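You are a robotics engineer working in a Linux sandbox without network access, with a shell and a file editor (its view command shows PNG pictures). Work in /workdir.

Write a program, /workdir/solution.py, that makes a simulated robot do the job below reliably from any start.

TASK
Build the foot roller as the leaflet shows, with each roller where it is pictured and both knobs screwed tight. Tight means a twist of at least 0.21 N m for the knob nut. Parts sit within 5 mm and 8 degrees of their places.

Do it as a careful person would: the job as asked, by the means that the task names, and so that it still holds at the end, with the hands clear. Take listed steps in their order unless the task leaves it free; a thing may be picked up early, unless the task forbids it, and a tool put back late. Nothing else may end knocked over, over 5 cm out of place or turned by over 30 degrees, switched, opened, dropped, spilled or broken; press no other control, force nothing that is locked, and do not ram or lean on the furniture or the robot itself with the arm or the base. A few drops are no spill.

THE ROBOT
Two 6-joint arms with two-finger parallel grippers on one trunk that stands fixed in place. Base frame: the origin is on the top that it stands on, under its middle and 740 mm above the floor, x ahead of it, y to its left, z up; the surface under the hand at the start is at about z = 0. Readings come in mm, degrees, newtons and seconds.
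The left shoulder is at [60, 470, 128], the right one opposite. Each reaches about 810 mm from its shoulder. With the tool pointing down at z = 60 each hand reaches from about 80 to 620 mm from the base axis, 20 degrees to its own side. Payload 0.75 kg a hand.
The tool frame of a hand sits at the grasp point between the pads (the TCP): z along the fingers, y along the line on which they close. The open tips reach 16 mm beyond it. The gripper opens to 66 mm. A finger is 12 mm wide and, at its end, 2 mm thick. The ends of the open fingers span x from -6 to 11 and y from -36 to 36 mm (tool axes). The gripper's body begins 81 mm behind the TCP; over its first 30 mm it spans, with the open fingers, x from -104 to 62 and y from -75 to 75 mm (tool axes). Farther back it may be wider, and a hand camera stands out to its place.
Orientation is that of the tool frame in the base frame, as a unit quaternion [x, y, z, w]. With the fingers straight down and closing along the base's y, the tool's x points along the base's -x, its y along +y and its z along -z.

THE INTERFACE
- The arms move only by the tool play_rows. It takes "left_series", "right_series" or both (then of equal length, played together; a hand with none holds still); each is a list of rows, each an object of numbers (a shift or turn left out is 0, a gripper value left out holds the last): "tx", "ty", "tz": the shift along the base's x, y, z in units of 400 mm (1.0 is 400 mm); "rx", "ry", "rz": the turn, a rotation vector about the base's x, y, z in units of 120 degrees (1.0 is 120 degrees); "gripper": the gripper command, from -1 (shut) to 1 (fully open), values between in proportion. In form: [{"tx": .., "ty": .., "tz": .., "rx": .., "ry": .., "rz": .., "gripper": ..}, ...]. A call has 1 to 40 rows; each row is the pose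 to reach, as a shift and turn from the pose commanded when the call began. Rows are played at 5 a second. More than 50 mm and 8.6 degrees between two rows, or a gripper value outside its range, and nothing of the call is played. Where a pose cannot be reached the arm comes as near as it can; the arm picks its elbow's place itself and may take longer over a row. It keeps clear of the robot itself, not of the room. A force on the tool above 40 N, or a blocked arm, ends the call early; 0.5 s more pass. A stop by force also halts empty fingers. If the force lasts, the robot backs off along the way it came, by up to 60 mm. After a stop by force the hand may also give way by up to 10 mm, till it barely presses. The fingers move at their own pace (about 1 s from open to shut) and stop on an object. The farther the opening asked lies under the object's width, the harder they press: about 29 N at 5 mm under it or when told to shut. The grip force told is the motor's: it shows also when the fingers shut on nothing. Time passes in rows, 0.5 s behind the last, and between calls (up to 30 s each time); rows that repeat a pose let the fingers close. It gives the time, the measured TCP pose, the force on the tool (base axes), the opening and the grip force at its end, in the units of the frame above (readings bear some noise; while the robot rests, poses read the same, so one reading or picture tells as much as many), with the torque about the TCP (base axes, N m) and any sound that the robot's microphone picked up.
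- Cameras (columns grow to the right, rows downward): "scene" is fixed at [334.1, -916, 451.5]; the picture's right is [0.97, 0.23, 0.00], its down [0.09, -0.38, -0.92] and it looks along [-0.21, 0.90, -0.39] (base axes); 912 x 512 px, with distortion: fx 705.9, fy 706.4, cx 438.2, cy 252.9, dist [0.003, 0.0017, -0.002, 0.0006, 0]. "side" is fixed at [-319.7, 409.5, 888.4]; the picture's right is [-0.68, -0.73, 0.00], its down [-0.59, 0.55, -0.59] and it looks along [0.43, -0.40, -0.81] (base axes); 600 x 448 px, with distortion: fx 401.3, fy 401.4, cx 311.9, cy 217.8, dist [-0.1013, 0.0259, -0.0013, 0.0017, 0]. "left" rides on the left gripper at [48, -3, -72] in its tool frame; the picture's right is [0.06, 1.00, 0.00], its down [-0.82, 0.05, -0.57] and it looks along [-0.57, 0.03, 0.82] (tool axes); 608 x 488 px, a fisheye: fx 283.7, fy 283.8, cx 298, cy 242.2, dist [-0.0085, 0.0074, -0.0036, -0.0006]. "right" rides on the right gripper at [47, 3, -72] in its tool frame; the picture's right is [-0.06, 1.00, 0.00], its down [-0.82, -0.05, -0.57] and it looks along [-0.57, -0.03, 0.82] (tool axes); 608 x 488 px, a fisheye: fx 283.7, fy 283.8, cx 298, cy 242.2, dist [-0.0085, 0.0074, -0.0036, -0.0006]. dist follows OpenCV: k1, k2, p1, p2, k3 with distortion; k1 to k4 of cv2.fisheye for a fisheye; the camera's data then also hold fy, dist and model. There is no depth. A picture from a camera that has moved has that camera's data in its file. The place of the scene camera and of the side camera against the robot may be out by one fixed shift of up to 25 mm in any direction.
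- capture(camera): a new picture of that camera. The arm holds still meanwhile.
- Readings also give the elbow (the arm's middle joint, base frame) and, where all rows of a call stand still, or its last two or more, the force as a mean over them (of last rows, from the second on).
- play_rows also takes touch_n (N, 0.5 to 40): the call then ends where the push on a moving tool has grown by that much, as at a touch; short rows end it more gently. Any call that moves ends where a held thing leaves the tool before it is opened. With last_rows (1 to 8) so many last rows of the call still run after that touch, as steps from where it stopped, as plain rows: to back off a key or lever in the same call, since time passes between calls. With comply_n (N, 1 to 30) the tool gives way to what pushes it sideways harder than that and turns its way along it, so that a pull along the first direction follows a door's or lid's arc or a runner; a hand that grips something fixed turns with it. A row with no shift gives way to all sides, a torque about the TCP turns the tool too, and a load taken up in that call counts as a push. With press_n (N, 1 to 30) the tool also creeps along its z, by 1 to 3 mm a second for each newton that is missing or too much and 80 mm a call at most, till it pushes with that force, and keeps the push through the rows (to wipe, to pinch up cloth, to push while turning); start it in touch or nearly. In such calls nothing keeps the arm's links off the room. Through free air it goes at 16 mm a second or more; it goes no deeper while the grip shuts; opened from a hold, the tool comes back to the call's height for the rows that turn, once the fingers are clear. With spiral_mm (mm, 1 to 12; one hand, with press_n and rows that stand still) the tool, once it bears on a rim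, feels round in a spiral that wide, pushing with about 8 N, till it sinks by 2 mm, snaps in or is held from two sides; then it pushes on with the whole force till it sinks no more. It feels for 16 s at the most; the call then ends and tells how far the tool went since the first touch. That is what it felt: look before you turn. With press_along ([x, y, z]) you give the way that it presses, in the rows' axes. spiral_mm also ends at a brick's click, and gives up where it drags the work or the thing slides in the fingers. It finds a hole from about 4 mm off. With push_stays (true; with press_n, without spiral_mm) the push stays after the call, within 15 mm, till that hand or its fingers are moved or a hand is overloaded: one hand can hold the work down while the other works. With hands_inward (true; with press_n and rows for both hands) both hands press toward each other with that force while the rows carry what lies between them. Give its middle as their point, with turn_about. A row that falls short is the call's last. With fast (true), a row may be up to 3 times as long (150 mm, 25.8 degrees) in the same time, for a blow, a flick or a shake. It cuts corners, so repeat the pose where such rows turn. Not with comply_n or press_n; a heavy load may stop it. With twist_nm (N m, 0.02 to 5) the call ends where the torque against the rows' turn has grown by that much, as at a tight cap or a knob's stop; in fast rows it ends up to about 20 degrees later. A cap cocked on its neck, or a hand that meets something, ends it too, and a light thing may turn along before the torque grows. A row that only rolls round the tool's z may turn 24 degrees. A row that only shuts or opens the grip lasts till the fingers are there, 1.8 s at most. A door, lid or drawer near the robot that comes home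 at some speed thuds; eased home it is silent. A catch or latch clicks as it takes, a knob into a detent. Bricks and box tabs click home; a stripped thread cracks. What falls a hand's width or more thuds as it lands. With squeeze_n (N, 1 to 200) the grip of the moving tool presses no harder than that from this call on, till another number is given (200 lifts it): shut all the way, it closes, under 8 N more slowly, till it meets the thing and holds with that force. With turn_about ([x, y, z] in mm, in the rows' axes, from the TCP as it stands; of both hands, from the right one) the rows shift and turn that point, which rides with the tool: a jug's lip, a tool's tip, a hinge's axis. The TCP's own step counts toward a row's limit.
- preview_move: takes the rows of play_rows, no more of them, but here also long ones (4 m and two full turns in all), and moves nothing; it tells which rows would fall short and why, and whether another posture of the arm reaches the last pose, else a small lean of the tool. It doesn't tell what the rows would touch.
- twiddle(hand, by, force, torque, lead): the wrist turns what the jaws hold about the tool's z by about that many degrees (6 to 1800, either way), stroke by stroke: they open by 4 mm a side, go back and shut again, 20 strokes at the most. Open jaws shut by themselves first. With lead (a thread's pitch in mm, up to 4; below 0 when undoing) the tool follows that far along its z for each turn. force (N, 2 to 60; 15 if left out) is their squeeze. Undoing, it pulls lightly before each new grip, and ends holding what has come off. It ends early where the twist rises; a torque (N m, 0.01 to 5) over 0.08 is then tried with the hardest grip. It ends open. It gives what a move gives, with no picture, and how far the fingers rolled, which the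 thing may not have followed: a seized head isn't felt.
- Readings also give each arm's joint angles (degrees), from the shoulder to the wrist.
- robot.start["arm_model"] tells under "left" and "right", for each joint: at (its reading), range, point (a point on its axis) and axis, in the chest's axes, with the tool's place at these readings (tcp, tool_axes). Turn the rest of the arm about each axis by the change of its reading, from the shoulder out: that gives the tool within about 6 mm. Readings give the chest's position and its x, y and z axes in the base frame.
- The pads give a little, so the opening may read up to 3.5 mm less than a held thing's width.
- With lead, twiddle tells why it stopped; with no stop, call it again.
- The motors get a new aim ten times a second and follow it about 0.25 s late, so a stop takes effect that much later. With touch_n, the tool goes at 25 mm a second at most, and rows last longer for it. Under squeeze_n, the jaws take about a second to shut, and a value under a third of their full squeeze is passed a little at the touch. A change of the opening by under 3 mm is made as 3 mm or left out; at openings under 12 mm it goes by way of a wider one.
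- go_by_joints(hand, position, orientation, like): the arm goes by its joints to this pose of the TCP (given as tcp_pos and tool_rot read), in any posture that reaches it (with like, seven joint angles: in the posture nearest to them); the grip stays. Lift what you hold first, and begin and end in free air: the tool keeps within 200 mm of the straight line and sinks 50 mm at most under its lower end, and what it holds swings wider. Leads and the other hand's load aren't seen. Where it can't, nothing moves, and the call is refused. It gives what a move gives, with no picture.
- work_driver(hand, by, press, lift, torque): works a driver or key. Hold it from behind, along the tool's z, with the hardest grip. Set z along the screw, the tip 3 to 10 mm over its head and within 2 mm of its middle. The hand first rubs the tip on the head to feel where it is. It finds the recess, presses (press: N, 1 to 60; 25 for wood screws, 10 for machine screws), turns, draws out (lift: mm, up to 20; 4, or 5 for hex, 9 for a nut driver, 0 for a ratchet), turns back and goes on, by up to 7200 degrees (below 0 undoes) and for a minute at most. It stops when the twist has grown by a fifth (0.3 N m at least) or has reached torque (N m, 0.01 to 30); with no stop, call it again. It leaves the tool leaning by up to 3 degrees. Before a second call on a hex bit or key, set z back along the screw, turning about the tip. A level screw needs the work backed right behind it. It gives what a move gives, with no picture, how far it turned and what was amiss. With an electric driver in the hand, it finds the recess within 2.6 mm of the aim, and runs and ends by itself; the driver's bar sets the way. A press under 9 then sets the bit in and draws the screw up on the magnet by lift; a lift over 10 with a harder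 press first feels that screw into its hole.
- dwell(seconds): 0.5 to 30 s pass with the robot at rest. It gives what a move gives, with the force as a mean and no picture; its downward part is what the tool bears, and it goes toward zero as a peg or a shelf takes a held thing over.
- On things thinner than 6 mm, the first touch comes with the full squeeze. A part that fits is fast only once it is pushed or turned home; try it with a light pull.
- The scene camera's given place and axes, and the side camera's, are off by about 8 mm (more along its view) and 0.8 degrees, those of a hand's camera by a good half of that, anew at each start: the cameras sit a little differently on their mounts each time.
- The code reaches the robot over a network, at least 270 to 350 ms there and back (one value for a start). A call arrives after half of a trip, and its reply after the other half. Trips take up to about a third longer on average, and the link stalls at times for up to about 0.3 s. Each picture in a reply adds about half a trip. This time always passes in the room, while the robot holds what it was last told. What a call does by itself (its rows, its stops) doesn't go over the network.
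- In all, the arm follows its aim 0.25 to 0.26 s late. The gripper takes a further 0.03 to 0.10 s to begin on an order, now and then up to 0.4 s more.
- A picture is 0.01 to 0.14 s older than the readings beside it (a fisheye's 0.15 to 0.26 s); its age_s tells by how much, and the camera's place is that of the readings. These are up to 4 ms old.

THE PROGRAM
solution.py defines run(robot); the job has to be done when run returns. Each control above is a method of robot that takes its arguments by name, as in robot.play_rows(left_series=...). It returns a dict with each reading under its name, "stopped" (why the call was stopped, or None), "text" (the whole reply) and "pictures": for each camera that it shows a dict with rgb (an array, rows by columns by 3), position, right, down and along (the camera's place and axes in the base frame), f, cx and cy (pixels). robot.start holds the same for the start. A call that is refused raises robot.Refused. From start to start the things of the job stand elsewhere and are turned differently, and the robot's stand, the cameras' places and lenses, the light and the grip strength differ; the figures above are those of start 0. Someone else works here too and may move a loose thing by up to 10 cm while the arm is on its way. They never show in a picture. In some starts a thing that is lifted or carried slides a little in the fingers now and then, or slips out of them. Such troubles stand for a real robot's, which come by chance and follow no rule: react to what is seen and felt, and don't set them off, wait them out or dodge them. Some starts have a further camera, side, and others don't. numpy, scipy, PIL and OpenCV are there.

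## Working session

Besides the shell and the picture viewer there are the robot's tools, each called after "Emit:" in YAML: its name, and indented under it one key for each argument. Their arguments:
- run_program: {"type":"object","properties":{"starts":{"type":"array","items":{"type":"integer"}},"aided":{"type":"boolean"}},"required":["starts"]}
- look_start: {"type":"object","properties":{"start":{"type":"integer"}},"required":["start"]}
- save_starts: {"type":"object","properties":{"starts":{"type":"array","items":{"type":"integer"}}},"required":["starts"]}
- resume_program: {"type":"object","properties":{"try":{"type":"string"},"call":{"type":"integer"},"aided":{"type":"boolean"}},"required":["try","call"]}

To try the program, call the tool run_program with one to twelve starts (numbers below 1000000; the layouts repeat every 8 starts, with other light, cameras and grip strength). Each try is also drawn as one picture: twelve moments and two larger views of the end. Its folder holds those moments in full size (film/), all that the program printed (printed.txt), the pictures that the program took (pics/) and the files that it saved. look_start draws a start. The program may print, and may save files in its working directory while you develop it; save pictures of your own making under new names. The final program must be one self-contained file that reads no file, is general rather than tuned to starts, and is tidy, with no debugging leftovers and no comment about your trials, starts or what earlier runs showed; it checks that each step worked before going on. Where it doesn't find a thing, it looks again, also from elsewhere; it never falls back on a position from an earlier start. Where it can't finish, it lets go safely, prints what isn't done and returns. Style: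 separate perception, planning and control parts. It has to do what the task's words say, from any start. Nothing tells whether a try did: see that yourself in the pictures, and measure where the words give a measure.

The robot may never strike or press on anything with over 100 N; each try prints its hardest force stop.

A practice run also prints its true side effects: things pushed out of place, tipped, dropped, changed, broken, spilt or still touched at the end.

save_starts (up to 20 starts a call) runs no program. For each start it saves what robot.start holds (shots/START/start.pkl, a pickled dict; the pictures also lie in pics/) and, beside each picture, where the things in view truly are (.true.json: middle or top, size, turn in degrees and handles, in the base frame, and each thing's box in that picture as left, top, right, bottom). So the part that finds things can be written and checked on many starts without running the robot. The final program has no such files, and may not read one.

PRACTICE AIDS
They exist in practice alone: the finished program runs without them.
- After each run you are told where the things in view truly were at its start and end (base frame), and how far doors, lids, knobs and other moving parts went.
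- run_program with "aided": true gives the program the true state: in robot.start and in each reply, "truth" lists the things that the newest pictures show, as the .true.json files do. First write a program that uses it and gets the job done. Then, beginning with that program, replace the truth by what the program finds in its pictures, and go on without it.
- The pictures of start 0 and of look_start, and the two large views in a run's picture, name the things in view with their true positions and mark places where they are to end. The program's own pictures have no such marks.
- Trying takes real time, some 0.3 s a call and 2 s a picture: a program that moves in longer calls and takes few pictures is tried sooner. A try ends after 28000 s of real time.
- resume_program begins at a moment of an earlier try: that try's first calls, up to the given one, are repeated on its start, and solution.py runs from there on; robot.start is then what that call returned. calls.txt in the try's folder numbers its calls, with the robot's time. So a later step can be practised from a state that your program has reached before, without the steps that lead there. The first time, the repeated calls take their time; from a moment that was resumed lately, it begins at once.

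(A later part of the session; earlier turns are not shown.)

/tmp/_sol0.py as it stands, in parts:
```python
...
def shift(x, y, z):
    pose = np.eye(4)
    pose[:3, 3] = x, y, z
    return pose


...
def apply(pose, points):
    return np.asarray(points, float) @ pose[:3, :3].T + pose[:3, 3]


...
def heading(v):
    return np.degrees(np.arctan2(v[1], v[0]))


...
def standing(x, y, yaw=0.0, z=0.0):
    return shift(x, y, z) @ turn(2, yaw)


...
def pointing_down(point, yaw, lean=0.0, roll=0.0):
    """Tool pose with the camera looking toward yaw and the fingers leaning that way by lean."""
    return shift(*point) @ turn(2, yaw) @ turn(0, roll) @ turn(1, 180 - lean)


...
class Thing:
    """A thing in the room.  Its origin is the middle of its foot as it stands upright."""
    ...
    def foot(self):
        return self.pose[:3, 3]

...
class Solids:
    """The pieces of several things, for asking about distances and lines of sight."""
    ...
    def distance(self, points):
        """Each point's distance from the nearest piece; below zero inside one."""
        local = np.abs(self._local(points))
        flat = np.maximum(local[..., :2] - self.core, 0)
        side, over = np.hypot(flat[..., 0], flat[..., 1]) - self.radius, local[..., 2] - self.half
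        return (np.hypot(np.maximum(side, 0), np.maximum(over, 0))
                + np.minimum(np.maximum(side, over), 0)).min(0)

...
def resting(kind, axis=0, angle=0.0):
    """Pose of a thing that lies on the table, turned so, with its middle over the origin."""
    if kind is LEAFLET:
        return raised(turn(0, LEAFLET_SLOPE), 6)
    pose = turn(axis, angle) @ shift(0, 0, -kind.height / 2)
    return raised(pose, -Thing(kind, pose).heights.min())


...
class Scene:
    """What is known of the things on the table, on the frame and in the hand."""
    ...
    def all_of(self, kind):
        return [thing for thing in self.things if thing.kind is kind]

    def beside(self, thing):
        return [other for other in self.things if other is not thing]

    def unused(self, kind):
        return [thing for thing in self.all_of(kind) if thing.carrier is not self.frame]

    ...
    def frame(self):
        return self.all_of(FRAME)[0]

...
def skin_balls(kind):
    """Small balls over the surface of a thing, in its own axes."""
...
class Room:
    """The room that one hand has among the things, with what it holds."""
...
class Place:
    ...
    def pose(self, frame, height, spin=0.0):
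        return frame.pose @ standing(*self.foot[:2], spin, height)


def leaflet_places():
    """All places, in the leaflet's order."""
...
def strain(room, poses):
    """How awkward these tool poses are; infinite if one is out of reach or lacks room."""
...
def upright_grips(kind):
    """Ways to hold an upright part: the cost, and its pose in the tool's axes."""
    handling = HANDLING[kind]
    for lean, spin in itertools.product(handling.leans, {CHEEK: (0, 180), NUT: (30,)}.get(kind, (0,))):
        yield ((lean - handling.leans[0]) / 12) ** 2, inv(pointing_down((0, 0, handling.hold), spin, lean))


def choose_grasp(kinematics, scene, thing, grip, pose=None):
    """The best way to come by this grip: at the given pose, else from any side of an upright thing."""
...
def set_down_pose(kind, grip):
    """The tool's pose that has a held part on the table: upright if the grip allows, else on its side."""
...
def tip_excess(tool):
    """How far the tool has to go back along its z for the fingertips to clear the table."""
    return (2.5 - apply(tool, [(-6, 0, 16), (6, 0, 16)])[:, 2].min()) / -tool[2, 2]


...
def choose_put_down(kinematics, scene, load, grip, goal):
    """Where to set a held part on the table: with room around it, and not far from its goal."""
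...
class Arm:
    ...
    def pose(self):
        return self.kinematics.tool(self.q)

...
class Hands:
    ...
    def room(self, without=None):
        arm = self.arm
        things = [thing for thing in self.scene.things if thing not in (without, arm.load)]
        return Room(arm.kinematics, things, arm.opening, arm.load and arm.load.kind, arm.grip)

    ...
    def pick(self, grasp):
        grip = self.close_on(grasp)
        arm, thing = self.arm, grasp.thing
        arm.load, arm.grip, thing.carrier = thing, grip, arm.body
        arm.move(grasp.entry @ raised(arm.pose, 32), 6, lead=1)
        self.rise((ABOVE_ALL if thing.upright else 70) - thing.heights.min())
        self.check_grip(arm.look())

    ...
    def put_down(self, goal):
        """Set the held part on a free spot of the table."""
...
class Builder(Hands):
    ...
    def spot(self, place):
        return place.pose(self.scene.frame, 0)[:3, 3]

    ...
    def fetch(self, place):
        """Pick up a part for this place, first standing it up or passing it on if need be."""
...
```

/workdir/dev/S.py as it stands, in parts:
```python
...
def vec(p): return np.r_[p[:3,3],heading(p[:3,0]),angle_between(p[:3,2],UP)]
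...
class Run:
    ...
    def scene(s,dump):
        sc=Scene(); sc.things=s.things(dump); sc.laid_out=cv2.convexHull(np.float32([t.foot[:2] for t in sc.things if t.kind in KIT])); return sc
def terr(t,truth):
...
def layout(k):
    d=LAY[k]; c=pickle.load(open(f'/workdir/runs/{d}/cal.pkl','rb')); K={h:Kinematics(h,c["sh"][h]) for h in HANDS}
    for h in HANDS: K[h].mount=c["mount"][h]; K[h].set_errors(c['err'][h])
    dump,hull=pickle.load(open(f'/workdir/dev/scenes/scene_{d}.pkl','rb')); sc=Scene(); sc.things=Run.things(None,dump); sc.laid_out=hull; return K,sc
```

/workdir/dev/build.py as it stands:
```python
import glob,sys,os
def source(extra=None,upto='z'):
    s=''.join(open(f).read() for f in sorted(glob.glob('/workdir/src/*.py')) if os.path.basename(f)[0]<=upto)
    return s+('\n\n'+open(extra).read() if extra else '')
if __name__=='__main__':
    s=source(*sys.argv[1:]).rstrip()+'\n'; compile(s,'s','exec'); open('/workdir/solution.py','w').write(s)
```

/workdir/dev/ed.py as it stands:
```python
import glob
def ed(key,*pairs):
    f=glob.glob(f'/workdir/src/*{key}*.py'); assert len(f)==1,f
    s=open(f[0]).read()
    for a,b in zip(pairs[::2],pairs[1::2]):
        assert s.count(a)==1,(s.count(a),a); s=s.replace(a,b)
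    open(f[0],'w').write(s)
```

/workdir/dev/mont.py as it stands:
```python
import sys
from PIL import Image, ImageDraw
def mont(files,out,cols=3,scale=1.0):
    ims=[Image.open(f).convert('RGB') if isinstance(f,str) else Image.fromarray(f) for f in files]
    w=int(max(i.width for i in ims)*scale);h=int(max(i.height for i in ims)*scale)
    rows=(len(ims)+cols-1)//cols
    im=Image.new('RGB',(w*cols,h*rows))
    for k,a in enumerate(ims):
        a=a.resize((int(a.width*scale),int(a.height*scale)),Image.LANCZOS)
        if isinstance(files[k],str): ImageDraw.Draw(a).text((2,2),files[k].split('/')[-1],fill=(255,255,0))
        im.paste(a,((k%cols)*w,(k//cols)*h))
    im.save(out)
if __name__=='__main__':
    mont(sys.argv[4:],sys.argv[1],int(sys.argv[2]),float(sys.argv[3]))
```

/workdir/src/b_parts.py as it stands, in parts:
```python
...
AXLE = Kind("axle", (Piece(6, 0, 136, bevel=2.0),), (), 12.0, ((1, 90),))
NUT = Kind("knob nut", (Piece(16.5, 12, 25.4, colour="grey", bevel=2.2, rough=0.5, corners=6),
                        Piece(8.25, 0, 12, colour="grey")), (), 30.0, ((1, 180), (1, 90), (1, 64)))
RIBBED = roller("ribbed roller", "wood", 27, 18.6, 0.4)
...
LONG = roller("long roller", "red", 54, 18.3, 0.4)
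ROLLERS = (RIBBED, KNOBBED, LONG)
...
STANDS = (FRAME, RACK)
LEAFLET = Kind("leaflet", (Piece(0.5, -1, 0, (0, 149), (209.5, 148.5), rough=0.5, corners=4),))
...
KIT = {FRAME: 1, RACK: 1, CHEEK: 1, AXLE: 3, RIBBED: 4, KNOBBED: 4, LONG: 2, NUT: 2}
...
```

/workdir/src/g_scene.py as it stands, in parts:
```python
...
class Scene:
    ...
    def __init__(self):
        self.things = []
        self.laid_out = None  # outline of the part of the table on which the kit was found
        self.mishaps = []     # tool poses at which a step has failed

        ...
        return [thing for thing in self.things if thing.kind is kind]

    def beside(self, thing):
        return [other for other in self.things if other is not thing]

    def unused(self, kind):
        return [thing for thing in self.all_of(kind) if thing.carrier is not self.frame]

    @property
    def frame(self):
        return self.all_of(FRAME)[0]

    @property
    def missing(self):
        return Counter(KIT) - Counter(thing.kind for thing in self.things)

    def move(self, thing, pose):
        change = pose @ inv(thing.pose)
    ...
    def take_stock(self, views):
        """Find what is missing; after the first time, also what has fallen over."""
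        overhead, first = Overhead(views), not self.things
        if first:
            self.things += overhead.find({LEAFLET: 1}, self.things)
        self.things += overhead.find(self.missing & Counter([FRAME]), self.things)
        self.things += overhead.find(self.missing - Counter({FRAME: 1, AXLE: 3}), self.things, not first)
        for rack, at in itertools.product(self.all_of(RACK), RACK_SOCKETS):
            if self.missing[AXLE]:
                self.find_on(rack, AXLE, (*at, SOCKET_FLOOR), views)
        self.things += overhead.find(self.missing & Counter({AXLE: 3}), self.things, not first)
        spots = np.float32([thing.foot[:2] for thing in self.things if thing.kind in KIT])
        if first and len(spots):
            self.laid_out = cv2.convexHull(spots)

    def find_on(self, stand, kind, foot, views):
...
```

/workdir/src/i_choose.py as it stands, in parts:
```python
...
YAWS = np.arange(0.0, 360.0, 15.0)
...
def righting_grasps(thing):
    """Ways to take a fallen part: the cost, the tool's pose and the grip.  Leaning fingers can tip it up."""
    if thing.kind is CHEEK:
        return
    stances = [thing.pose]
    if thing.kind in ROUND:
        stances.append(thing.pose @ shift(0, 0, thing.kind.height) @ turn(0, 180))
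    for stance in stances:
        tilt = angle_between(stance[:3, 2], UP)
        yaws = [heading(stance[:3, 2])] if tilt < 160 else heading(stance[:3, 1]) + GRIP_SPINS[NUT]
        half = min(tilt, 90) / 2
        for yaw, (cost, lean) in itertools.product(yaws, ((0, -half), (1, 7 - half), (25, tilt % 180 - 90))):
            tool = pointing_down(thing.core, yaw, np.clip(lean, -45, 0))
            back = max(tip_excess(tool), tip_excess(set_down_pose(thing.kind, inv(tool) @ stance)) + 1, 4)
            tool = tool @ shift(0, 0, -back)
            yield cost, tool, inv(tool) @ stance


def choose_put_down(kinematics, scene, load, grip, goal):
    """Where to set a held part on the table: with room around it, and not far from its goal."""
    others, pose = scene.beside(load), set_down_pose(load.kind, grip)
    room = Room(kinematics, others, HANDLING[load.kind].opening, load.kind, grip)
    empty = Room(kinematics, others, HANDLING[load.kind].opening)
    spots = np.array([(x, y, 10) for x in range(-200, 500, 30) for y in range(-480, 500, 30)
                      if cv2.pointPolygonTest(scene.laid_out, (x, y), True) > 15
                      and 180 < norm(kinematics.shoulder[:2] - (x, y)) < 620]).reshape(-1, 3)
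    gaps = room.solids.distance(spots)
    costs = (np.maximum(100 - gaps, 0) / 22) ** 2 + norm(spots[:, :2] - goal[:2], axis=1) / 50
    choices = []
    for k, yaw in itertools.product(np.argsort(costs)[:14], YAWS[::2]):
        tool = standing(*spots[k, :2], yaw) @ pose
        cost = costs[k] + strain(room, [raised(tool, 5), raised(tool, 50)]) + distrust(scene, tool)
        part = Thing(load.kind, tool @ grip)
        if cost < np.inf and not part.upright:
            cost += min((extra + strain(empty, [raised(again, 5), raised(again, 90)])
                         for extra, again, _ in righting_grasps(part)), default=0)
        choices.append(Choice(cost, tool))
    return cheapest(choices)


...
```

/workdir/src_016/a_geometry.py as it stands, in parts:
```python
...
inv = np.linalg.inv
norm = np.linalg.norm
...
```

```bash
cd /workdir/dev; python3 - <<'E'
from ed import ed
ed('i_choose','''def choose_relay(arms, scene, place):
    """The best grasp on a part that has to be set down anew before it can go to its place."""
    choices = []
    for thing, kinematics in itertools.product(scene.unused(place.kind), arms):''','''def hemmed_in(arms, scene, places):
    """The nuts that stand too near the frame to be taken once it is built up."""
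    later = Scene()
    later.things = [thing for thing in scene.things if thing.kind in (*STANDS, LEAFLET, NUT)]
    later.things += [Thing(p.kind, p.pose(scene.frame, p.foot[2])) for p in places if p.kind is not NUT]
    return [nut for nut in scene.unused(NUT) if nut.upright and not any(
        cost < 4.5 and cost + choose_grasp(kinematics, later, nut, grip).cost < 4.5
        for (cost, grip), kinematics in itertools.product(upright_grips(NUT), arms))]


def choose_relay(arms, scene, parts, goal):
    """The best grasp on one of these parts for setting it down anew, handier for its goal."""
    choices = []
    for thing, kinematics in itertools.product(parts, arms):''',
'''    goal = place.pose(scene.frame, 0)[:3, 3]
    return next((grasp for grasp, kinematics in sorted(choices, key=lambda pair: pair[0].cost)''','''    return next((grasp for grasp, kinematics in sorted(choices, key=lambda pair: pair[0].cost)[:8]''')
ed('p_job','''            grasp = choose_relay(self.kinematics, self.scene, place)
            if grasp.cost == np.inf:
                break
            self.pick(grasp)
            self.put_down(self.spot(place))
''','''            if not self.relay(self.scene.unused(place.kind), self.spot(place)):
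                break
''','''        thing.pose = shift(*(thing.core - Thing(thing.kind, pose @ arm.grip).core)[:2], 0) @ pose @ arm.grip
''','''        thing.pose = shift(*(thing.core - Thing(thing.kind, pose @ arm.grip).core)[:2], 0) @ pose @ arm.grip

    def relay(self, parts, goal):
        """Set one of these parts down anew, handier for its goal; False if none can be taken."""
        grasp = choose_relay(self.kinematics, self.scene, parts, goal)
        if grasp.cost < np.inf:
            self.pick(grasp)
            self.put_down(goal)
        return grasp.cost < np.inf
''','''        if self.arm.load is None:
            self.fetch(place)
''','''        if self.arm.load is None:
            for nut in hemmed_in(self.kinematics, self.scene, self.places) if place.kind is not NUT else ():
                self.relay([nut], nut.foot)
            self.fetch(place)
''')
E
cat > evalrelay.py <<'E'
from S import *
rng=np.random.default_rng(int(sys.argv[1]))
for k in map(int,sys.argv[1:]):
    K,sc=layout(k); A=list(K.values()); P=leaflet_places(); t0=time.time()
    for nut in hemmed_in(A,sc,P):
        g=choose_relay(A,sc,[nut],nut.foot); c=choose_put_down(K[g.hand],sc,nut,g.grip,nut.foot); print(k,'nut',nut.foot,g.hand,round(g.cost,1),'->',vec(c.pose),round(c.cost,1)); nut.pose=c.pose@g.grip
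    print(k,'left',len(hemmed_in(A,sc,P)),f'{time.time()-t0:.1f}s')
    for kind,tumble in [(RIBBED,90),(LONG,90),(AXLE,90),(NUT,180),(NUT,90),(NUT,64)]*2:
        t=sc.all_of(kind)[rng.integers(KIT[kind])]; keep=t.pose,t.carrier; t0=time.time()
        for _ in range(100):
            t.pose=standing(*(keep[0][:2,3]+rng.normal(size=2)*50),rng.uniform(0,360))@resting(kind,1,tumble); t.carrier=None
            if Room(A[0],sc.beside(t),66).solids.distance(apply(t.pose,skin_balls(kind)[:,:3])).min()>1: break
        out=[vec(t.pose)[:2].round(),round(heading(t.axis))]
        for _ in range(5):
            if t.upright: break
            g=choose_relay(A,sc,[t],sc.frame.foot)
            if g.cost==np.inf: out.append('STUCK'); break
            c=choose_put_down(K[g.hand],sc,t,g.grip,sc.frame.foot); t.pose=c.pose@g.grip; out.append(f'{g.hand[0]} {g.cost:.0f} l{180-vec(g.pose)[4]:.0f} z{g.pose[2,3]:.0f} > {c.cost:.0f} l{180-vec(c.pose)[4]:.0f} z{c.pose[2,3]:.0f} tilt{vec(t.pose)[4]:.0f};')
        print('  ',kind.name,tumble,*out,f'{time.time()-t0:.1f}s',flush=True); t.pose,t.carrier=keep
E
python3 evalrelay.py 1 2 > /tmp/a.txt 2>&1 & python3 evalrelay.py 4 7; wait; cat /tmp/a.txt
```

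```text
4 nut [113.68   0.86   0.71] right 0.2 -> [100. -30.  21. -60. 172.] 5.9
4 left 1 5.2s
   ribbed roller 90 [-64. 197.] -71 l 0 l45 z24 > 7 l45 z19 tilt0; 0.5s
   long roller 90 [186. 287.] -164 l 0 l45 z21 > 7 l45 z30 tilt0; 0.5s
   axle 90 [395. 305.] -76 l 32 l0 z20 > 7 l0 z20 tilt90; l 2 l38 z19 > 8 l52 z78 tilt0; 3.1s
   knob nut 180 [ -5. 231.] -11 l 1 l45 z18 > 9 l45 z28 tilt90; l 1 l45 z19 > 6 l45 z22 tilt0; 2.2s
   knob nut 90 [57. 86.] -106 STUCK 0.0s
   knob nut 64 [ 28. 128.] 48 STUCK 0.0s
   ribbed roller 90 [-82. 188.] -15 l 0 l45 z24 > 7 l45 z19 tilt0; 0.5s
   long roller 90 [ 182. -316.] 177 r 0 l45 z21 > 8 l45 z30 tilt0; 0.4s
   axle 90 [343. 128.] 61 l 32 l0 z20 > 7 l0 z20 tilt90; l 2 l38 z19 > 8 l52 z78 tilt0; 4.4s
   knob nut 180 [30. 89.] -42 l 1 l45 z18 > 9 l45 z28 tilt90; l 1 l45 z19 > 6 l45 z22 tilt0; 3.4s
   knob nut 90 [125. -90.] 99 STUCK 0.1s
   knob nut 64 [89. 11.] -10 l 1 l32 z19 > 7 l32 z22 tilt0; 0.9s
7 left 0 0.3s
   ribbed roller 90 [ 28. 193.] 111 l 0 l45 z24 > 8 l45 z19 tilt0; 1.5s
   long roller 90 [309. 388.] 141 l 0 l45 z21 > 7 l45 z30 tilt0; 0.5s
   axle 90 [248.  62.] 86 STUCK 0.1s
   knob nut 180 [ 98. -73.] -108 r 5 l38 z19 > 10 l52 z26 tilt90; r 3 l38 z20 > 9 l52 z21 tilt0; 1.4s
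   knob nut 90 [95. 59.] -128 STUCK 0.1s
   knob nut 64 [  26. -119.] 121 STUCK 0.1s
   ribbed roller 90 [131. 236.] 138 l 2 l38 z24 > 10 l52 z18 tilt0; 0.5s
   long roller 90 [  40. -307.] -145 r 24 l38 z21 > 8 l52 z29 tilt0; 0.7s
   axle 90 [369. 161.] -83 STUCK 0.1s
   knob nut 180 [135. -70.] -13 l 10 l38 z19 > 11 l52 z26 tilt90; l 4 l38 z20 > 10 l52 z21 tilt0; 1.3s
   knob nut 90 [79. 54.] -4 l 2 l38 z19 > 10 l52 z22 tilt0; 0.5s
   knob nut 64 [ 23. 100.] -25 STUCK 0.1s
1 nut [116.18 -31.92   0.01] right 0.5 -> [100. -30.  21. -60. 172.] 5.5
1 left 0 7.6s
   ribbed roller 90 [106. 218.] -18 l 1 l38 z24 > 7 l52 z18 tilt0; 0.7s
   long roller 90 [ 175. -331.] 10 r 10 l38 z21 > 8 l52 z29 tilt0; 0.6s
   axle 90 [301. 273.] -99 l 2 l38 z19 > 10 l52 z78 tilt0; 0.7s
   knob nut 180 [ 91. -51.] 58 STUCK 0.2s
   knob nut 90 [114. 180.] -136 STUCK 0.0s
   knob nut 64 [144. -59.] 165 STUCK 0.0s
   ribbed roller 90 [ 74. 188.] 53 l 2 l38 z24 > 7 l52 z18 tilt0; 0.5s
   long roller 90 [166. 392.] -77 STUCK 0.1s
   axle 90 [253. 435.] -132 l 5 l45 z18 > 9 l45 z80 tilt0; 0.5s
   knob nut 180 [145. 127.] -164 l 2 l38 z19 > 18 l52 z26 tilt90; l 0 l45 z19 > 8 l45 z22 tilt0; 1.5s
   knob nut 90 [ 65. -10.] -85 STUCK 0.0s
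   knob nut 64 [86. 86.] 164 STUCK 0.0s
2 nut [248.23 -98.22   1.5 ] right 1.1 -> [ 250.  -30.   21. -120.  164.] 5.9
2 left 1 5.1s
   ribbed roller 90 [ -29. -179.] -10 r 25 l0 z23 > 4 l0 z23 tilt90; r 0 l45 z24 > 5 l45 z19 tilt0; 4.2s
   long roller 90 [162. 401.] -87 l 16 l45 z21 > 8 l45 z30 tilt0; 0.9s
   axle 90 [   2. -347.] 77 STUCK 0.2s
   knob nut 180 [288.  24.] -77 r 1 l45 z18 > 9 l45 z28 tilt90; r 1 l38 z20 > 8 l52 z21 tilt0; 3.0s
   knob nut 90 [272.  38.] 54 l 26 l0 z20 > 10 l0 z20 tilt90; r 2 l38 z19 > 8 l52 z22 tilt0; 1.9s
   knob nut 64 [340. -96.] 140 r 1 l32 z19 > 6 l32 z22 tilt0; 0.6s
   ribbed roller 90 [ 275. -120.] -172 r 0 l45 z24 > 8 l45 z19 tilt0; 0.7s
   long roller 90 [127. 381.] -21 l 12 l45 z21 > 8 l45 z30 tilt0; 0.8s
   axle 90 [ 116. -187.] -91 STUCK 0.1s
   knob nut 180 [258. -77.] 0 r 2 l38 z19 > 9 l52 z26 tilt90; r 1 l38 z20 > 7 l52 z21 tilt0; 1.6s
   knob nut 90 [290. -75.] -70 r 2 l38 z19 > 7 l52 z22 tilt0; 0.5s
   knob nut 64 [254. -96.] -86 r 3 l32 z19 > 6 l32 z22 tilt0; 0.7s
```

```bash
cd /workdir/dev; python3 - <<'E'
from ed import ed
ed('i_choose','''def choose_put_down(kinematics, scene, load, grip, goal):
    """Where to set a held part on the table: with room around it, and not far from its goal."""
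''','''def free_spots(kinematics, scene, load, goal):
    """Spots on the table within reach, with their costs: the best have room and are near the goal."""
    x, y, _ = kinematics.shoulder
    table = cv2.convexHull(np.float32([*scene.laid_out, (x, y), (x, -y), (0, 0)]))
    spots = np.array([(*spot, 10) for spot in itertools.product(range(-200, 500, 25), range(-475, 500, 25))
                      if cv2.pointPolygonTest(table, spot, True) > 10 and 180 < norm(np.subtract(spot, (x, y))) < 620])
    tall = Room(kinematics, [thing for thing in scene.things if thing.kind in (*STANDS, LEAFLET)], 0).solids
    costs = (norm(spots[:, :2] - goal[:2], axis=1) / 60 + (np.maximum(115 - tall.distance(spots), 0) / 16) ** 2
             + (np.maximum(65 - Solids(scene.beside(load)).distance(spots), 0) / 12) ** 2)
    return [(costs[k], spots[k, :2]) for k in np.argsort(costs)[:16]]


def choose_put_down(kinematics, scene, load, grip, goal):
    """Where and how turned to set a held part on the table, so that it can be taken again."""
''','''    spots = np.array([(x, y, 10) for x in range(-200, 500, 30) for y in range(-480, 500, 30)
                      if cv2.pointPolygonTest(scene.laid_out, (x, y), True) > 15
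                      and 180 < norm(kinematics.shoulder[:2] - (x, y)) < 620]).reshape(-1, 3)
    gaps = room.solids.distance(spots)
    costs = (np.maximum(100 - gaps, 0) / 22) ** 2 + norm(spots[:, :2] - goal[:2], axis=1) / 50
''','','''    for k, yaw in itertools.product(np.argsort(costs)[:14], YAWS[::2]):
        tool = standing(*spots[k, :2], yaw) @ pose
        cost = costs[k] + strain(''','''    for (cost, spot), yaw in itertools.product(free_spots(kinematics, scene, load, goal), YAWS[::2]):
        tool = standing(*spot, yaw) @ pose
        cost += strain(''',
'''        half = min(tilt, 90) / 2
        for yaw, (cost, lean) in itertools.product(yaws, ((0, -half), (1, 7 - half), (25, tilt % 180 - 90))):
            tool = pointing_down(thing.core, yaw, np.clip(lean, -45, 0))
            back = max(tip_excess(tool), tip_excess(set_down_pose(thing.kind, inv(tool) @ stance)) + 1, 4)
            tool = tool @ shift(0, 0, -back)
            yield cost, tool, inv(tool) @ stance
''','''        half, level = min(tilt, 90) / 2, max(90 - tilt, 0)
        ways = [(0, 0, -half), (1, 0, 7 - half)] + [(25, 0, level), (25, 180, -level)] * bool(tilt < 160)
        offsets = (0, 22, -22) if thing.kind is AXLE else (0,)
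        for yaw, (cost, about, lean), offset in itertools.product(yaws, ways, offsets):
            tool = pointing_down(thing.core + offset * stance[:3, 2], yaw + about, lean)
            back = max(tip_excess(tool), tip_excess(set_down_pose(thing.kind, inv(tool) @ stance)) + 1, 4)
            tool = tool @ shift(0, 0, -back)
            yield cost + abs(offset) / 5, tool, inv(tool) @ stance
''')
ed('g_scene','''        spots = np.float32([thing.foot[:2] for thing in self.things if thing.kind in KIT])
        if first and len(spots):
            self.laid_out = cv2.convexHull(spots)
''','''        if first:
            self.laid_out = [thing.foot[:2] for thing in self.things if thing.kind in KIT]
''','self.laid_out = None  # outline of the part of the table on which the kit was found','self.laid_out = []  # where the kit stood at first: there is table between these spots',
'self.mishaps = []     #','self.mishaps = []   #',
'''    @property
    def frame(self):''','''    def crowding(self, parts):
        """The small loose things that stand close to any of these parts."""
        return [thing for thing in self.things if thing.kind in (*ROLLERS, NUT) and not thing.carrier
                and thing not in parts and any(norm(thing.middle - part.middle) < 100 for part in parts)]

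    @property
    def frame(self):''')
ed('p_job','''            if not self.relay(self.scene.unused(place.kind), self.spot(place)):
''','''            parts, goal = self.scene.unused(place.kind), self.spot(place)
            if not (self.relay(parts, goal) or self.relay(self.scene.crowding(parts), goal)):
''')
s=open('S.py').read().replace("sc.laid_out=hull;","sc.laid_out=list(np.reshape(hull,(-1,2)));").replace("cv2.convexHull(np.float32([t.foot[:2] for t in sc.things if t.kind in KIT]))","[t.foot[:2] for t in sc.things if t.kind in KIT]"); open('S.py','w').write(s)
E
python3 - <<'E'
from S import *
ims=[]
for k in range(8):
    K,sc=layout(k); A=list(K.values()); P=leaflet_places()
    g=np.stack(np.meshgrid(np.arange(500,-200,-2.5),np.arange(560,-560,-2.5),indexing='ij'),-1); pts=np.dstack([g,np.full(g.shape[:2],15)]).reshape(-1,3)
    im=np.where(Room(A[0],sc.things,66).solids.distance(pts).reshape(g.shape[:2])[...,None]<1,(60,60,60),(235,235,235)).astype(np.uint8)
    px=lambda p:(int((560-p[1])/2.5),int((500-p[0])/2.5))
    for a in A:
        for c,s in free_spots(a,sc,None,sc.frame.foot): cv2.circle(im,px(s),2,(0,160,0),-1)
    for nut in hemmed_in(A,sc,P):
        g=choose_relay(A,sc,[nut],nut.foot); c=choose_put_down(K[g.hand],sc,nut,g.grip,nut.foot); a=px(nut.foot); nut.pose=c.pose@g.grip; cv2.arrowedLine(im,a,px(nut.foot),(255,0,0),1); print(k,g.cost,c.cost,len(hemmed_in(A,sc,P)))
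    ims.append(im)
cv2.imwrite('/tmp/l.png',np.vstack([np.hstack(ims[i:i+2]) for i in (0,2,4,6)])[...,::-1])
E
```

```text
1 0.45803191972041973 4.372136298466544 0
2 1.066435520517039 7.044291505375364 0
4 0.22568926661762048 5.802408220471156 0
```

View /tmp/l.png

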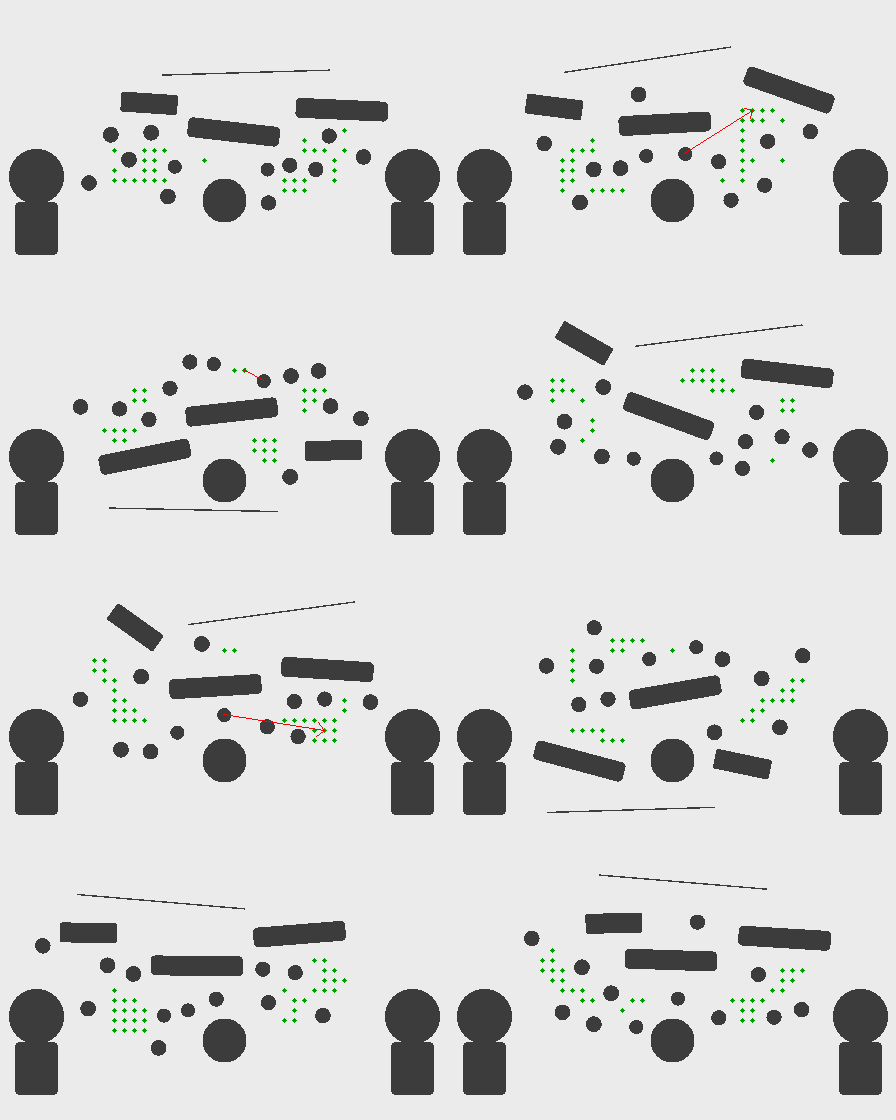

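```bash
cd /workdir/dev; python3 build.py wrap.py; python3 -m pyflakes ../solution.py 2>/dev/null | head
```

```text
(no output)
```

Emit:
run_program:
  starts: [16,17,18,19,20,21,22,23]
  aided: true

```text
start 16: the program ran to its end; ended at 1455 s after 711 calls; force stops 0; side effects: none; picture: runs/017_start16/film.png
truly, at the start (base frame, mm): roller frame middle [173.0, -23.0, 82.0], turned -96.0 degrees; axle middle [246.0, 236.0, 73.0], turned -93.0 degrees; axle middle [243.0, 190.0, 73.0], turned -93.0 degrees; axle middle [241.0, 144.0, 73.0], turned -93.0 degrees; ribbed roller middle [10.0, 141.0, 14.0], turned -88.0 degrees; knobbed roller middle [-3.0, -111.0, 14.0], turned -110.0 degrees; knobbed roller middle [82.0, -229.0, 14.0], turned -119.0 degrees; ribbed roller middle [102.0, 240.0, 14.0], turned -54.0 degrees; ribbed roller middle [170.0, 184.0, 14.0], turned -79.0 degrees; knobbed roller middle [92.0, -164.0, 14.0], turned -81.0 degrees; knobbed roller middle [166.0, -262.0, 14.0], turned -77.0 degrees; ribbed roller middle [164.0, 285.0, 14.0], turned -89.0 degrees; long roller middle [43.0, 339.0, 27.0], turned -101.0 degrees; long roller middle [114.0, -348.0, 27.0], turned -71.0 degrees; top cheek middle [232.0, -293.0, 10.0], turned -92.0 degrees; knob nut middle [85.0, 124.0, 13.0], turned -99.0 degrees
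truly, at the end (base frame, mm): roller frame middle [173.0, -22.0, 82.0], turned -97.0 degrees; axle middle [188.0, 28.0, 73.0], turned -112.0 degrees; axle middle [182.0, -24.0, 73.0], turned -99.0 degrees; axle middle [175.0, -75.0, 73.0], turned -98.0 degrees; ribbed roller middle [175.0, -76.0, 115.0], turned -111.0 degrees; knobbed roller middle [187.0, 28.0, 61.0], turned -143.0 degrees; knobbed roller middle [188.0, 27.0, 115.0], turned -128.0 degrees; ribbed roller middle [187.0, 28.0, 88.0], turned -74.0 degrees; ribbed roller middle [175.0, -76.0, 61.0], turned -80.0 degrees; knobbed roller middle [175.0, -76.0, 88.0], turned -89.0 degrees; knobbed roller middle [175.0, -75.0, 34.0], turned -22.0 degrees; ribbed roller middle [188.0, 28.0, 34.0], turned -128.0 degrees; long roller middle [182.0, -23.0, 101.0], turned 42.0 degrees; long roller middle [182.0, -23.0, 47.0], turned 134.0 degrees; top cheek middle [173.0, -23.0, 141.0], turned -97.0 degrees; knob nut middle [179.0, 75.0, 164.0], turned -111.0 degrees
The foot roller is built and both knobs are tight.

start 17: the program ran to its end; ended at 1678 s after 830 calls; force stops 0; side effects: none; picture: runs/017_start17/film.png
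truly, at the start (base frame, mm): roller frame middle [189.0, 16.0, 82.0], turned -87.0 degrees; axle middle [238.0, 339.0, 73.0], turned -98.0 degrees; axle middle [232.0, 294.0, 73.0], turned -98.0 degrees; axle middle [226.0, 248.0, 73.0], turned -98.0 degrees; ribbed roller middle [78.0, 128.0, 14.0], turned -73.0 degrees; knobbed roller middle [-2.0, -149.0, 14.0], turned -118.0 degrees; knobbed roller middle [35.0, -233.0, 14.0], turned -58.0 degrees; ribbed roller middle [-8.0, 230.0, 14.0], turned -88.0 degrees; ribbed roller middle [262.0, 82.0, 14.0], turned -77.0 degrees; knobbed roller middle [94.0, -118.0, 14.0], turned -103.0 degrees; knobbed roller middle [145.0, -241.0, 14.0], turned -78.0 degrees; ribbed roller middle [75.0, 195.0, 14.0], turned -129.0 degrees; long roller middle [140.0, 319.0, 27.0], turned -57.0 degrees; long roller middle [169.0, -348.0, 27.0], turned -63.0 degrees; top cheek middle [273.0, -295.0, 10.0], turned -109.0 degrees; knob nut middle [113.0, -35.0, 13.0], turned -118.0 degrees
truly, at the end (base frame, mm): roller frame middle [187.0, 15.0, 82.0], turned -88.0 degrees; axle middle [196.0, 16.0, 73.0], turned -133.0 degrees; axle middle [194.0, 68.0, 73.0], turned -114.0 degrees; axle middle [198.0, -37.0, 73.0], turned -87.0 degrees; ribbed roller middle [198.0, -37.0, 61.0], turned -86.0 degrees; knobbed roller middle [198.0, -37.0, 88.0], turned -130.0 degrees; knobbed roller middle [194.0, 67.0, 115.0], turned -74.0 degrees; ribbed roller middle [194.0, 68.0, 88.0], turned -65.0 degrees; ribbed roller middle [197.0, -37.0, 115.0], turned -30.0 degrees; knobbed roller middle [198.0, -37.0, 34.0], turned -101.0 degrees; knobbed roller middle [194.0, 68.0, 61.0], turned -73.0 degrees; ribbed roller middle [194.0, 67.0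, 34.0], turned -141.0 degrees; long roller middle [196.0, 16.0, 47.0], turned -75.0 degrees; long roller middle [195.0, 16.0, 101.0], turned -31.0 degrees; top cheek middle [187.0, 16.0, 141.0], turned -88.0 degrees; knob nut middle [184.0, -82.0, 163.0], turned -111.0 degrees
knobbed roller of step 4: the knobbed roller was not gripped
right knob nut: the knob nut is not where it was
The foot roller is built and both knobs are tight.

start 18: the program ran to its end; ended at 1474 s after 731 calls; force stops 0; side effects: none; picture: runs/017_start18/film.png
truly, at the start (base frame, mm): roller frame middle [165.0, -18.0, 82.0], turned 97.0 degrees; axle middle [71.0, -320.0, 73.0], turned 92.0 degrees; axle middle [70.0, -274.0, 73.0], turned 92.0 degrees; axle middle [69.0, -228.0, 73.0], turned 92.0 degrees; ribbed roller middle [256.0, -167.0, 14.0], turned 70.0 degrees; knobbed roller middle [289.0, 87.0, 14.0], turned 93.0 degrees; knobbed roller middle [223.0, 136.0, 14.0], turned 97.0 degrees; ribbed roller middle [270.0, -236.0, 14.0], turned 69.0 degrees; ribbed roller middle [3.0, -165.0, 14.0], turned 82.0 degrees; knobbed roller middle [145.0, 189.0, 14.0], turned 95.0 degrees; knobbed roller middle [171.0, 262.0, 14.0], turned 99.0 degrees; ribbed roller middle [181.0, -266.0, 14.0], turned 110.0 degrees; long roller middle [150.0, -343.0, 27.0], turned 81.0 degrees; long roller middle [176.0, 360.0, 27.0], turned 108.0 degrees; top cheek middle [52.0, 199.0, 10.0], turned 102.0 degrees; knob nut middle [243.0, -98.0, 13.0], turned 113.0 degrees
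truly, at the end (base frame, mm): roller frame middle [167.0, -19.0, 82.0], turned 95.0 degrees; axle middle [154.0, 32.0, 73.0], turned 94.0 degrees; axle middle [159.0, -20.0, 73.0], turned 80.0 degrees; axle middle [163.0, -71.0, 73.0], turned -6.0 degrees; ribbed roller middle [154.0, 33.0, 115.0], turned 89.0 degrees; knobbed roller middle [154.0, 33.0, 88.0], turned 63.0 degrees; knobbed roller middle [162.0, -71.0, 115.0], turned 70.0 degrees; ribbed roller middle [163.0, -71.0, 88.0], turned 120.0 degrees; ribbed roller middle [163.0, -72.0, 34.0], turned 78.0 degrees; knobbed roller middle [155.0, 33.0, 34.0], turned 86.0 degrees; knobbed roller middle [163.0, -72.0, 61.0], turned 87.0 degrees; ribbed roller middle [155.0, 33.0, 61.0], turned 133.0 degrees; long roller middle [159.0, -20.0, 47.0], turned 142.0 degrees; long roller middle [159.0, -20.0, 101.0], turned 82.0 degrees; top cheek middle [167.0, -19.0, 141.0], turned 95.0 degrees; knob nut middle [165.0, 78.0, 163.0], turned -86.0 degrees
The foot roller is built and both knobs are tight.

start 19: the program ran to its end; ended at 1496 s after 733 calls; force stops 0; side effects: none; picture: runs/017_start19/film.png
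truly, at the start (base frame, mm): roller frame middle [158.0, 7.0, 82.0], turned -111.0 degrees; axle middle [365.0, 258.0, 73.0], turned -120.0 degrees; axle middle [342.0, 218.0, 73.0], turned -120.0 degrees; axle middle [319.0, 178.0, 73.0], turned -120.0 degrees; ribbed roller middle [58.0, 176.0, 14.0], turned -101.0 degrees; knobbed roller middle [26.0, -177.0, 14.0], turned -77.0 degrees; knobbed roller middle [104.0, -277.0, 14.0], turned -89.0 degrees; ribbed roller middle [84.0, 286.0, 14.0], turned -92.0 degrees; ribbed roller middle [232.0, 171.0, 14.0], turned -84.0 degrees; knobbed roller middle [93.0, -185.0, 14.0], turned -115.0 degrees; knobbed roller middle [166.0, -213.0, 14.0], turned -90.0 degrees; ribbed roller middle [146.0, 269.0, 14.0], turned -122.0 degrees; long roller middle [221.0, 367.0, 27.0], turned -57.0 degrees; long roller middle [71.0, -347.0, 27.0], turned -86.0 degrees; top cheek middle [263.0, -290.0, 10.0], turned -97.0 degrees; knob nut middle [52.0, 96.0, 13.0], turned -72.0 degrees
truly, at the end (base frame, mm): roller frame middle [158.0, 7.0, 82.0], turned -113.0 degrees; axle middle [146.0, -45.0, 73.0], turned -142.0 degrees; axle middle [166.0, 3.0, 73.0], turned -143.0 degrees; axle middle [186.0, 51.0, 73.0], turned -161.0 degrees; ribbed roller middle [187.0, 51.0, 88.0], turned -122.0 degrees; knobbed roller middle [146.0, -45.0, 88.0], turned -114.0 degrees; knobbed roller middle [146.0, -45.0, 34.0], turned -81.0 degrees; ribbed roller middle [146.0, -45.0, 115.0], turned 141.0 degrees; ribbed roller middle [146.0, -45.0, 61.0], turned -122.0 degrees; knobbed roller middle [187.0, 51.0, 61.0], turned -101.0 degrees; knobbed roller middle [187.0, 51.0, 115.0], turned -85.0 degrees; ribbed roller middle [187.0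, 51.0, 34.0], turned 172.0 degrees; long roller middle [165.0, 4.0, 47.0], turned -128.0 degrees; long roller middle [166.0, 3.0, 101.0], turned 46.0 degrees; top cheek middle [158.0, 7.0, 141.0], turned -113.0 degrees; knob nut middle [190.0, 98.0, 164.0], turned -37.0 degrees
The foot roller is built and both knobs are tight.

start 20: the program ran to its end; ended at 1486 s after 746 calls; force stops 0; side effects: none; picture: runs/017_start20/film.png
truly, at the start (base frame, mm): roller frame middle [188.0, 21.0, 82.0], turned -86.0 degrees; axle middle [363.0, 259.0, 73.0], turned -126.0 degrees; axle middle [337.0, 222.0, 73.0], turned -126.0 degrees; axle middle [310.0, 184.0, 73.0], turned -126.0 degrees; ribbed roller middle [26.0, 184.0, 14.0], turned -68.0 degrees; knobbed roller middle [87.0, -109.0, 14.0], turned -105.0 degrees; knobbed roller middle [63.0, -186.0, 14.0], turned -123.0 degrees; ribbed roller middle [30.0, 258.0, 14.0], turned -78.0 degrees; ribbed roller middle [295.0, 55.0, 14.0], turned -59.0 degrees; knobbed roller middle [151.0, -177.0, 14.0], turned -102.0 degrees; knobbed roller middle [157.0, -253.0, 14.0], turned -69.0 degrees; ribbed roller middle [214.0, 207.0, 14.0], turned -103.0 degrees; long roller middle [157.0, 360.0, 27.0], turned -119.0 degrees; long roller middle [149.0, -368.0, 27.0], turned -104.0 degrees; top cheek middle [231.0, -260.0, 10.0], turned -94.0 degrees; knob nut middle [73.0, 116.0, 13.0], turned -59.0 degrees
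truly, at the end (base frame, mm): roller frame middle [190.0, 21.0, 82.0], turned -87.0 degrees; axle middle [196.0, 74.0, 73.0], turned -149.0 degrees; axle middle [199.0, 22.0, 73.0], turned 169.0 degrees; axle middle [201.0, -30.0, 73.0], turned 167.0 degrees; ribbed roller middle [196.0, 73.0, 88.0], turned -65.0 degrees; knobbed roller middle [196.0, 74.0, 61.0], turned -87.0 degrees; knobbed roller middle [196.0, 74.0, 115.0], turned -134.0 degrees; ribbed roller middle [202.0, -31.0, 115.0], turned -72.0 degrees; ribbed roller middle [196.0, 74.0, 34.0], turned -102.0 degrees; knobbed roller middle [201.0, -31.0, 34.0], turned -89.0 degrees; knobbed roller middle [202.0, -30.0, 88.0], turned -36.0 degrees; ribbed roller middle [202.0, -30.0, 61.0], turned -142.0 degrees; long roller middle [199.0, 21.0, 47.0], turned 3.0 degrees; long roller middle [199.0, 21.0, 101.0], turned 154.0 degrees; top cheek middle [190.0, 22.0, 141.0], turned -87.0 degrees; knob nut middle [179.0, 118.0, 164.0], turned -101.0 degrees
The foot roller is built and both knobs are tight.

start 21: the program ran to its end; ended at 1526 s after 726 calls; force stops 0; side effects: none; picture: runs/017_start21/film.png
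truly, at the start (base frame, mm): roller frame middle [170.0, -9.0, 82.0], turned 100.0 degrees; axle middle [-20.0, -223.0, 73.0], turned 78.0 degrees; axle middle [-11.0, -178.0, 73.0], turned 78.0 degrees; axle middle [-1.0, -133.0, 73.0], turned 78.0 degrees; ribbed roller middle [252.0, -128.0, 14.0], turned 68.0 degrees; knobbed roller middle [235.0, 187.0, 14.0], turned 77.0 degrees; knobbed roller middle [331.0, 193.0, 14.0], turned 122.0 degrees; ribbed roller middle [204.0, -226.0, 14.0], turned 104.0 degrees; ribbed roller middle [69.0, -107.0, 14.0], turned 71.0 degrees; knobbed roller middle [152.0, 159.0, 14.0], turned 90.0 degrees; knobbed roller middle [139.0, 232.0, 14.0], turned 114.0 degrees; ribbed roller middle [81.0, -271.0, 14.0], turned 94.0 degrees; long roller middle [261.0, -329.0, 27.0], turned 60.0 degrees; long roller middle [236.0, 313.0, 27.0], turned 62.0 degrees; top cheek middle [-2.0, 230.0, 10.0], turned 75.0 degrees; knob nut middle [282.0, -62.0, 13.0], turned 129.0 degrees
truly, at the end (base frame, mm): roller frame middle [173.0, -10.0, 82.0], turned 99.0 degrees; axle middle [156.0, 40.0, 73.0], turned 52.0 degrees; axle middle [164.0, -11.0, 73.0], turned 36.0 degrees; axle middle [172.0, -62.0, 73.0], turned -38.0 degrees; ribbed roller middle [156.0, 41.0, 115.0], turned 48.0 degrees; knobbed roller middle [172.0, -62.0, 61.0], turned 71.0 degrees; knobbed roller middle [156.0, 40.0, 88.0], turned 86.0 degrees; ribbed roller middle [156.0, 41.0, 61.0], turned 128.0 degrees; ribbed roller middle [171.0, -62.0, 88.0], turned 109.0 degrees; knobbed roller middle [156.0, 41.0, 34.0], turned 69.0 degrees; knobbed roller middle [172.0, -63.0, 115.0], turned 108.0 degrees; ribbed roller middle [172.0, -62.0, 34.0], turned 91.0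 degrees; long roller middle [163.0, -11.0, 47.0], turned 125.0 degrees; long roller middle [164.0, -11.0, 101.0], turned 7.0 degrees; top cheek middle [173.0, -10.0, 141.0], turned 99.0 degrees; knob nut middle [193.0, -105.0, 164.0], turned 158.0 degrees
top cheek: the top cheek slipped out of the fingers
The foot roller is built and both knobs are tight.

start 22: the program ran to its end; ended at 1491 s after 721 calls; force stops 0; side effects: none; picture: runs/017_start22/film.png
truly, at the start (base frame, mm): roller frame middle [183.0, 72.0, 82.0], turned -91.0 degrees; axle middle [267.0, 389.0, 73.0], turned -91.0 degrees; axle middle [266.0, 343.0, 73.0], turned -91.0 degrees; axle middle [266.0, 297.0, 73.0], turned -91.0 degrees; ribbed roller middle [-22.0, 168.0, 14.0], turned -113.0 degrees; knobbed roller middle [100.0, 23.0, 14.0], turned -58.0 degrees; knobbed roller middle [91.0, -107.0, 14.0], turned -122.0 degrees; ribbed roller middle [76.0, 345.0, 14.0], turned -110.0 degrees; ribbed roller middle [163.0, 231.0, 14.0], turned -107.0 degrees; knobbed roller middle [175.0, -93.0, 14.0], turned -83.0 degrees; knobbed roller middle [166.0, -174.0, 14.0], turned -103.0 degrees; ribbed roller middle [185.0, 296.0, 14.0], turned -68.0 degrees; long roller middle [234.0, 458.0, 27.0], turned -113.0 degrees; long roller middle [58.0, -243.0, 27.0], turned -70.0 degrees; top cheek middle [262.0, -185.0, 10.0], turned -86.0 degrees; knob nut middle [58.0, 155.0, 13.0], turned -108.0 degrees
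truly, at the end (base frame, mm): roller frame middle [182.0, 75.0, 82.0], turned -92.0 degrees; axle middle [191.0, 74.0, 73.0], turned -136.0 degrees; axle middle [193.0, 126.0, 73.0], turned -122.0 degrees; axle middle [190.0, 22.0, 73.0], turned -92.0 degrees; ribbed roller middle [192.0, 126.0, 88.0], turned -98.0 degrees; knobbed roller middle [190.0, 22.0, 34.0], turned 34.0 degrees; knobbed roller middle [192.0, 126.0, 61.0], turned -106.0 degrees; ribbed roller middle [190.0, 22.0, 115.0], turned 10.0 degrees; ribbed roller middle [193.0, 126.0, 34.0], turned 175.0 degrees; knobbed roller middle [190.0, 22.0, 88.0], turned -72.0 degrees; knobbed roller middle [193.0, 126.0, 115.0], turned -107.0 degrees; ribbed roller middle [190.0, 22.0, 61.0], turned -83.0 degrees; long roller middle [191.0, 74.0, 47.0], turned 168.0 degrees; long roller middle [191.0, 75.0, 101.0], turned -85.0 degrees; top cheek middle [182.0, 74.0, 141.0], turned -92.0 degrees; knob nut middle [179.0, 172.0, 163.0], turned -93.0 degrees
The foot roller is built and both knobs are tight.

start 23: the program ran to its end; ended at 1601 s after 788 calls; force stops 0; side effects: none; picture: runs/017_start23/film.png
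truly, at the start (base frame, mm): roller frame middle [194.0, 5.0, 82.0], turned -92.0 degrees; axle middle [286.0, 194.0, 73.0], turned -89.0 degrees; axle middle [287.0, 148.0, 73.0], turned -89.0 degrees; axle middle [288.0, 102.0, 73.0], turned -89.0 degrees; ribbed roller middle [34.0, 199.0, 14.0], turned -93.0 degrees; knobbed roller middle [49.0, -114.0, 14.0], turned -53.0 degrees; knobbed roller middle [51.0, -253.0, 14.0], turned -112.0 degrees; ribbed roller middle [64.0, 278.0, 14.0], turned -74.0 degrees; ribbed roller middle [112.0, 155.0, 14.0], turned -79.0 degrees; knobbed roller middle [289.0, -62.0, 14.0], turned -72.0 degrees; knobbed roller middle [158.0, -214.0, 14.0], turned -70.0 degrees; ribbed roller middle [177.0, 229.0, 14.0], turned -107.0 degrees; long roller middle [250.0, 354.0, 27.0], turned -93.0 degrees; long roller middle [70.0, -322.0, 27.0], turned -64.0 degrees; top cheek middle [248.0, -280.0, 10.0], turned -94.0 degrees; knob nut middle [27.0, 92.0, 13.0], turned -84.0 degrees
truly, at the end (base frame, mm): roller frame middle [194.0, 5.0, 82.0], turned -93.0 degrees; axle middle [206.0, 56.0, 73.0], turned -108.0 degrees; axle middle [203.0, 5.0, 73.0], turned -94.0 degrees; axle middle [200.0, -47.0, 73.0], turned -90.0 degrees; ribbed roller middle [201.0, -48.0, 61.0], turned -81.0 degrees; knobbed roller middle [206.0, 56.0, 61.0], turned -47.0 degrees; knobbed roller middle [200.0, -48.0, 88.0], turned -98.0 degrees; ribbed roller middle [200.0, -48.0, 115.0], turned 178.0 degrees; ribbed roller middle [206.0, 56.0, 88.0], turned -95.0 degrees; knobbed roller middle [206.0, 56.0, 115.0], turned 67.0 degrees; knobbed roller middle [200.0, -47.0, 34.0], turned -36.0 degrees; ribbed roller middle [206.0, 56.0, 34.0],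 turned -140.0 degrees; long roller middle [203.0, 5.0, 47.0], turned -139.0 degrees; long roller middle [203.0, 4.0, 101.0], turned 79.0 degrees; top cheek middle [194.0, 6.0, 141.0], turned -93.0 degrees; knob nut middle [194.0, 102.0, 164.0], turned -107.0 degrees
knobbed roller of step 3: the knobbed roller slipped out of the fingers
top cheek: the top cheek is not where it was
The foot roller is built and both knobs are tight.
```

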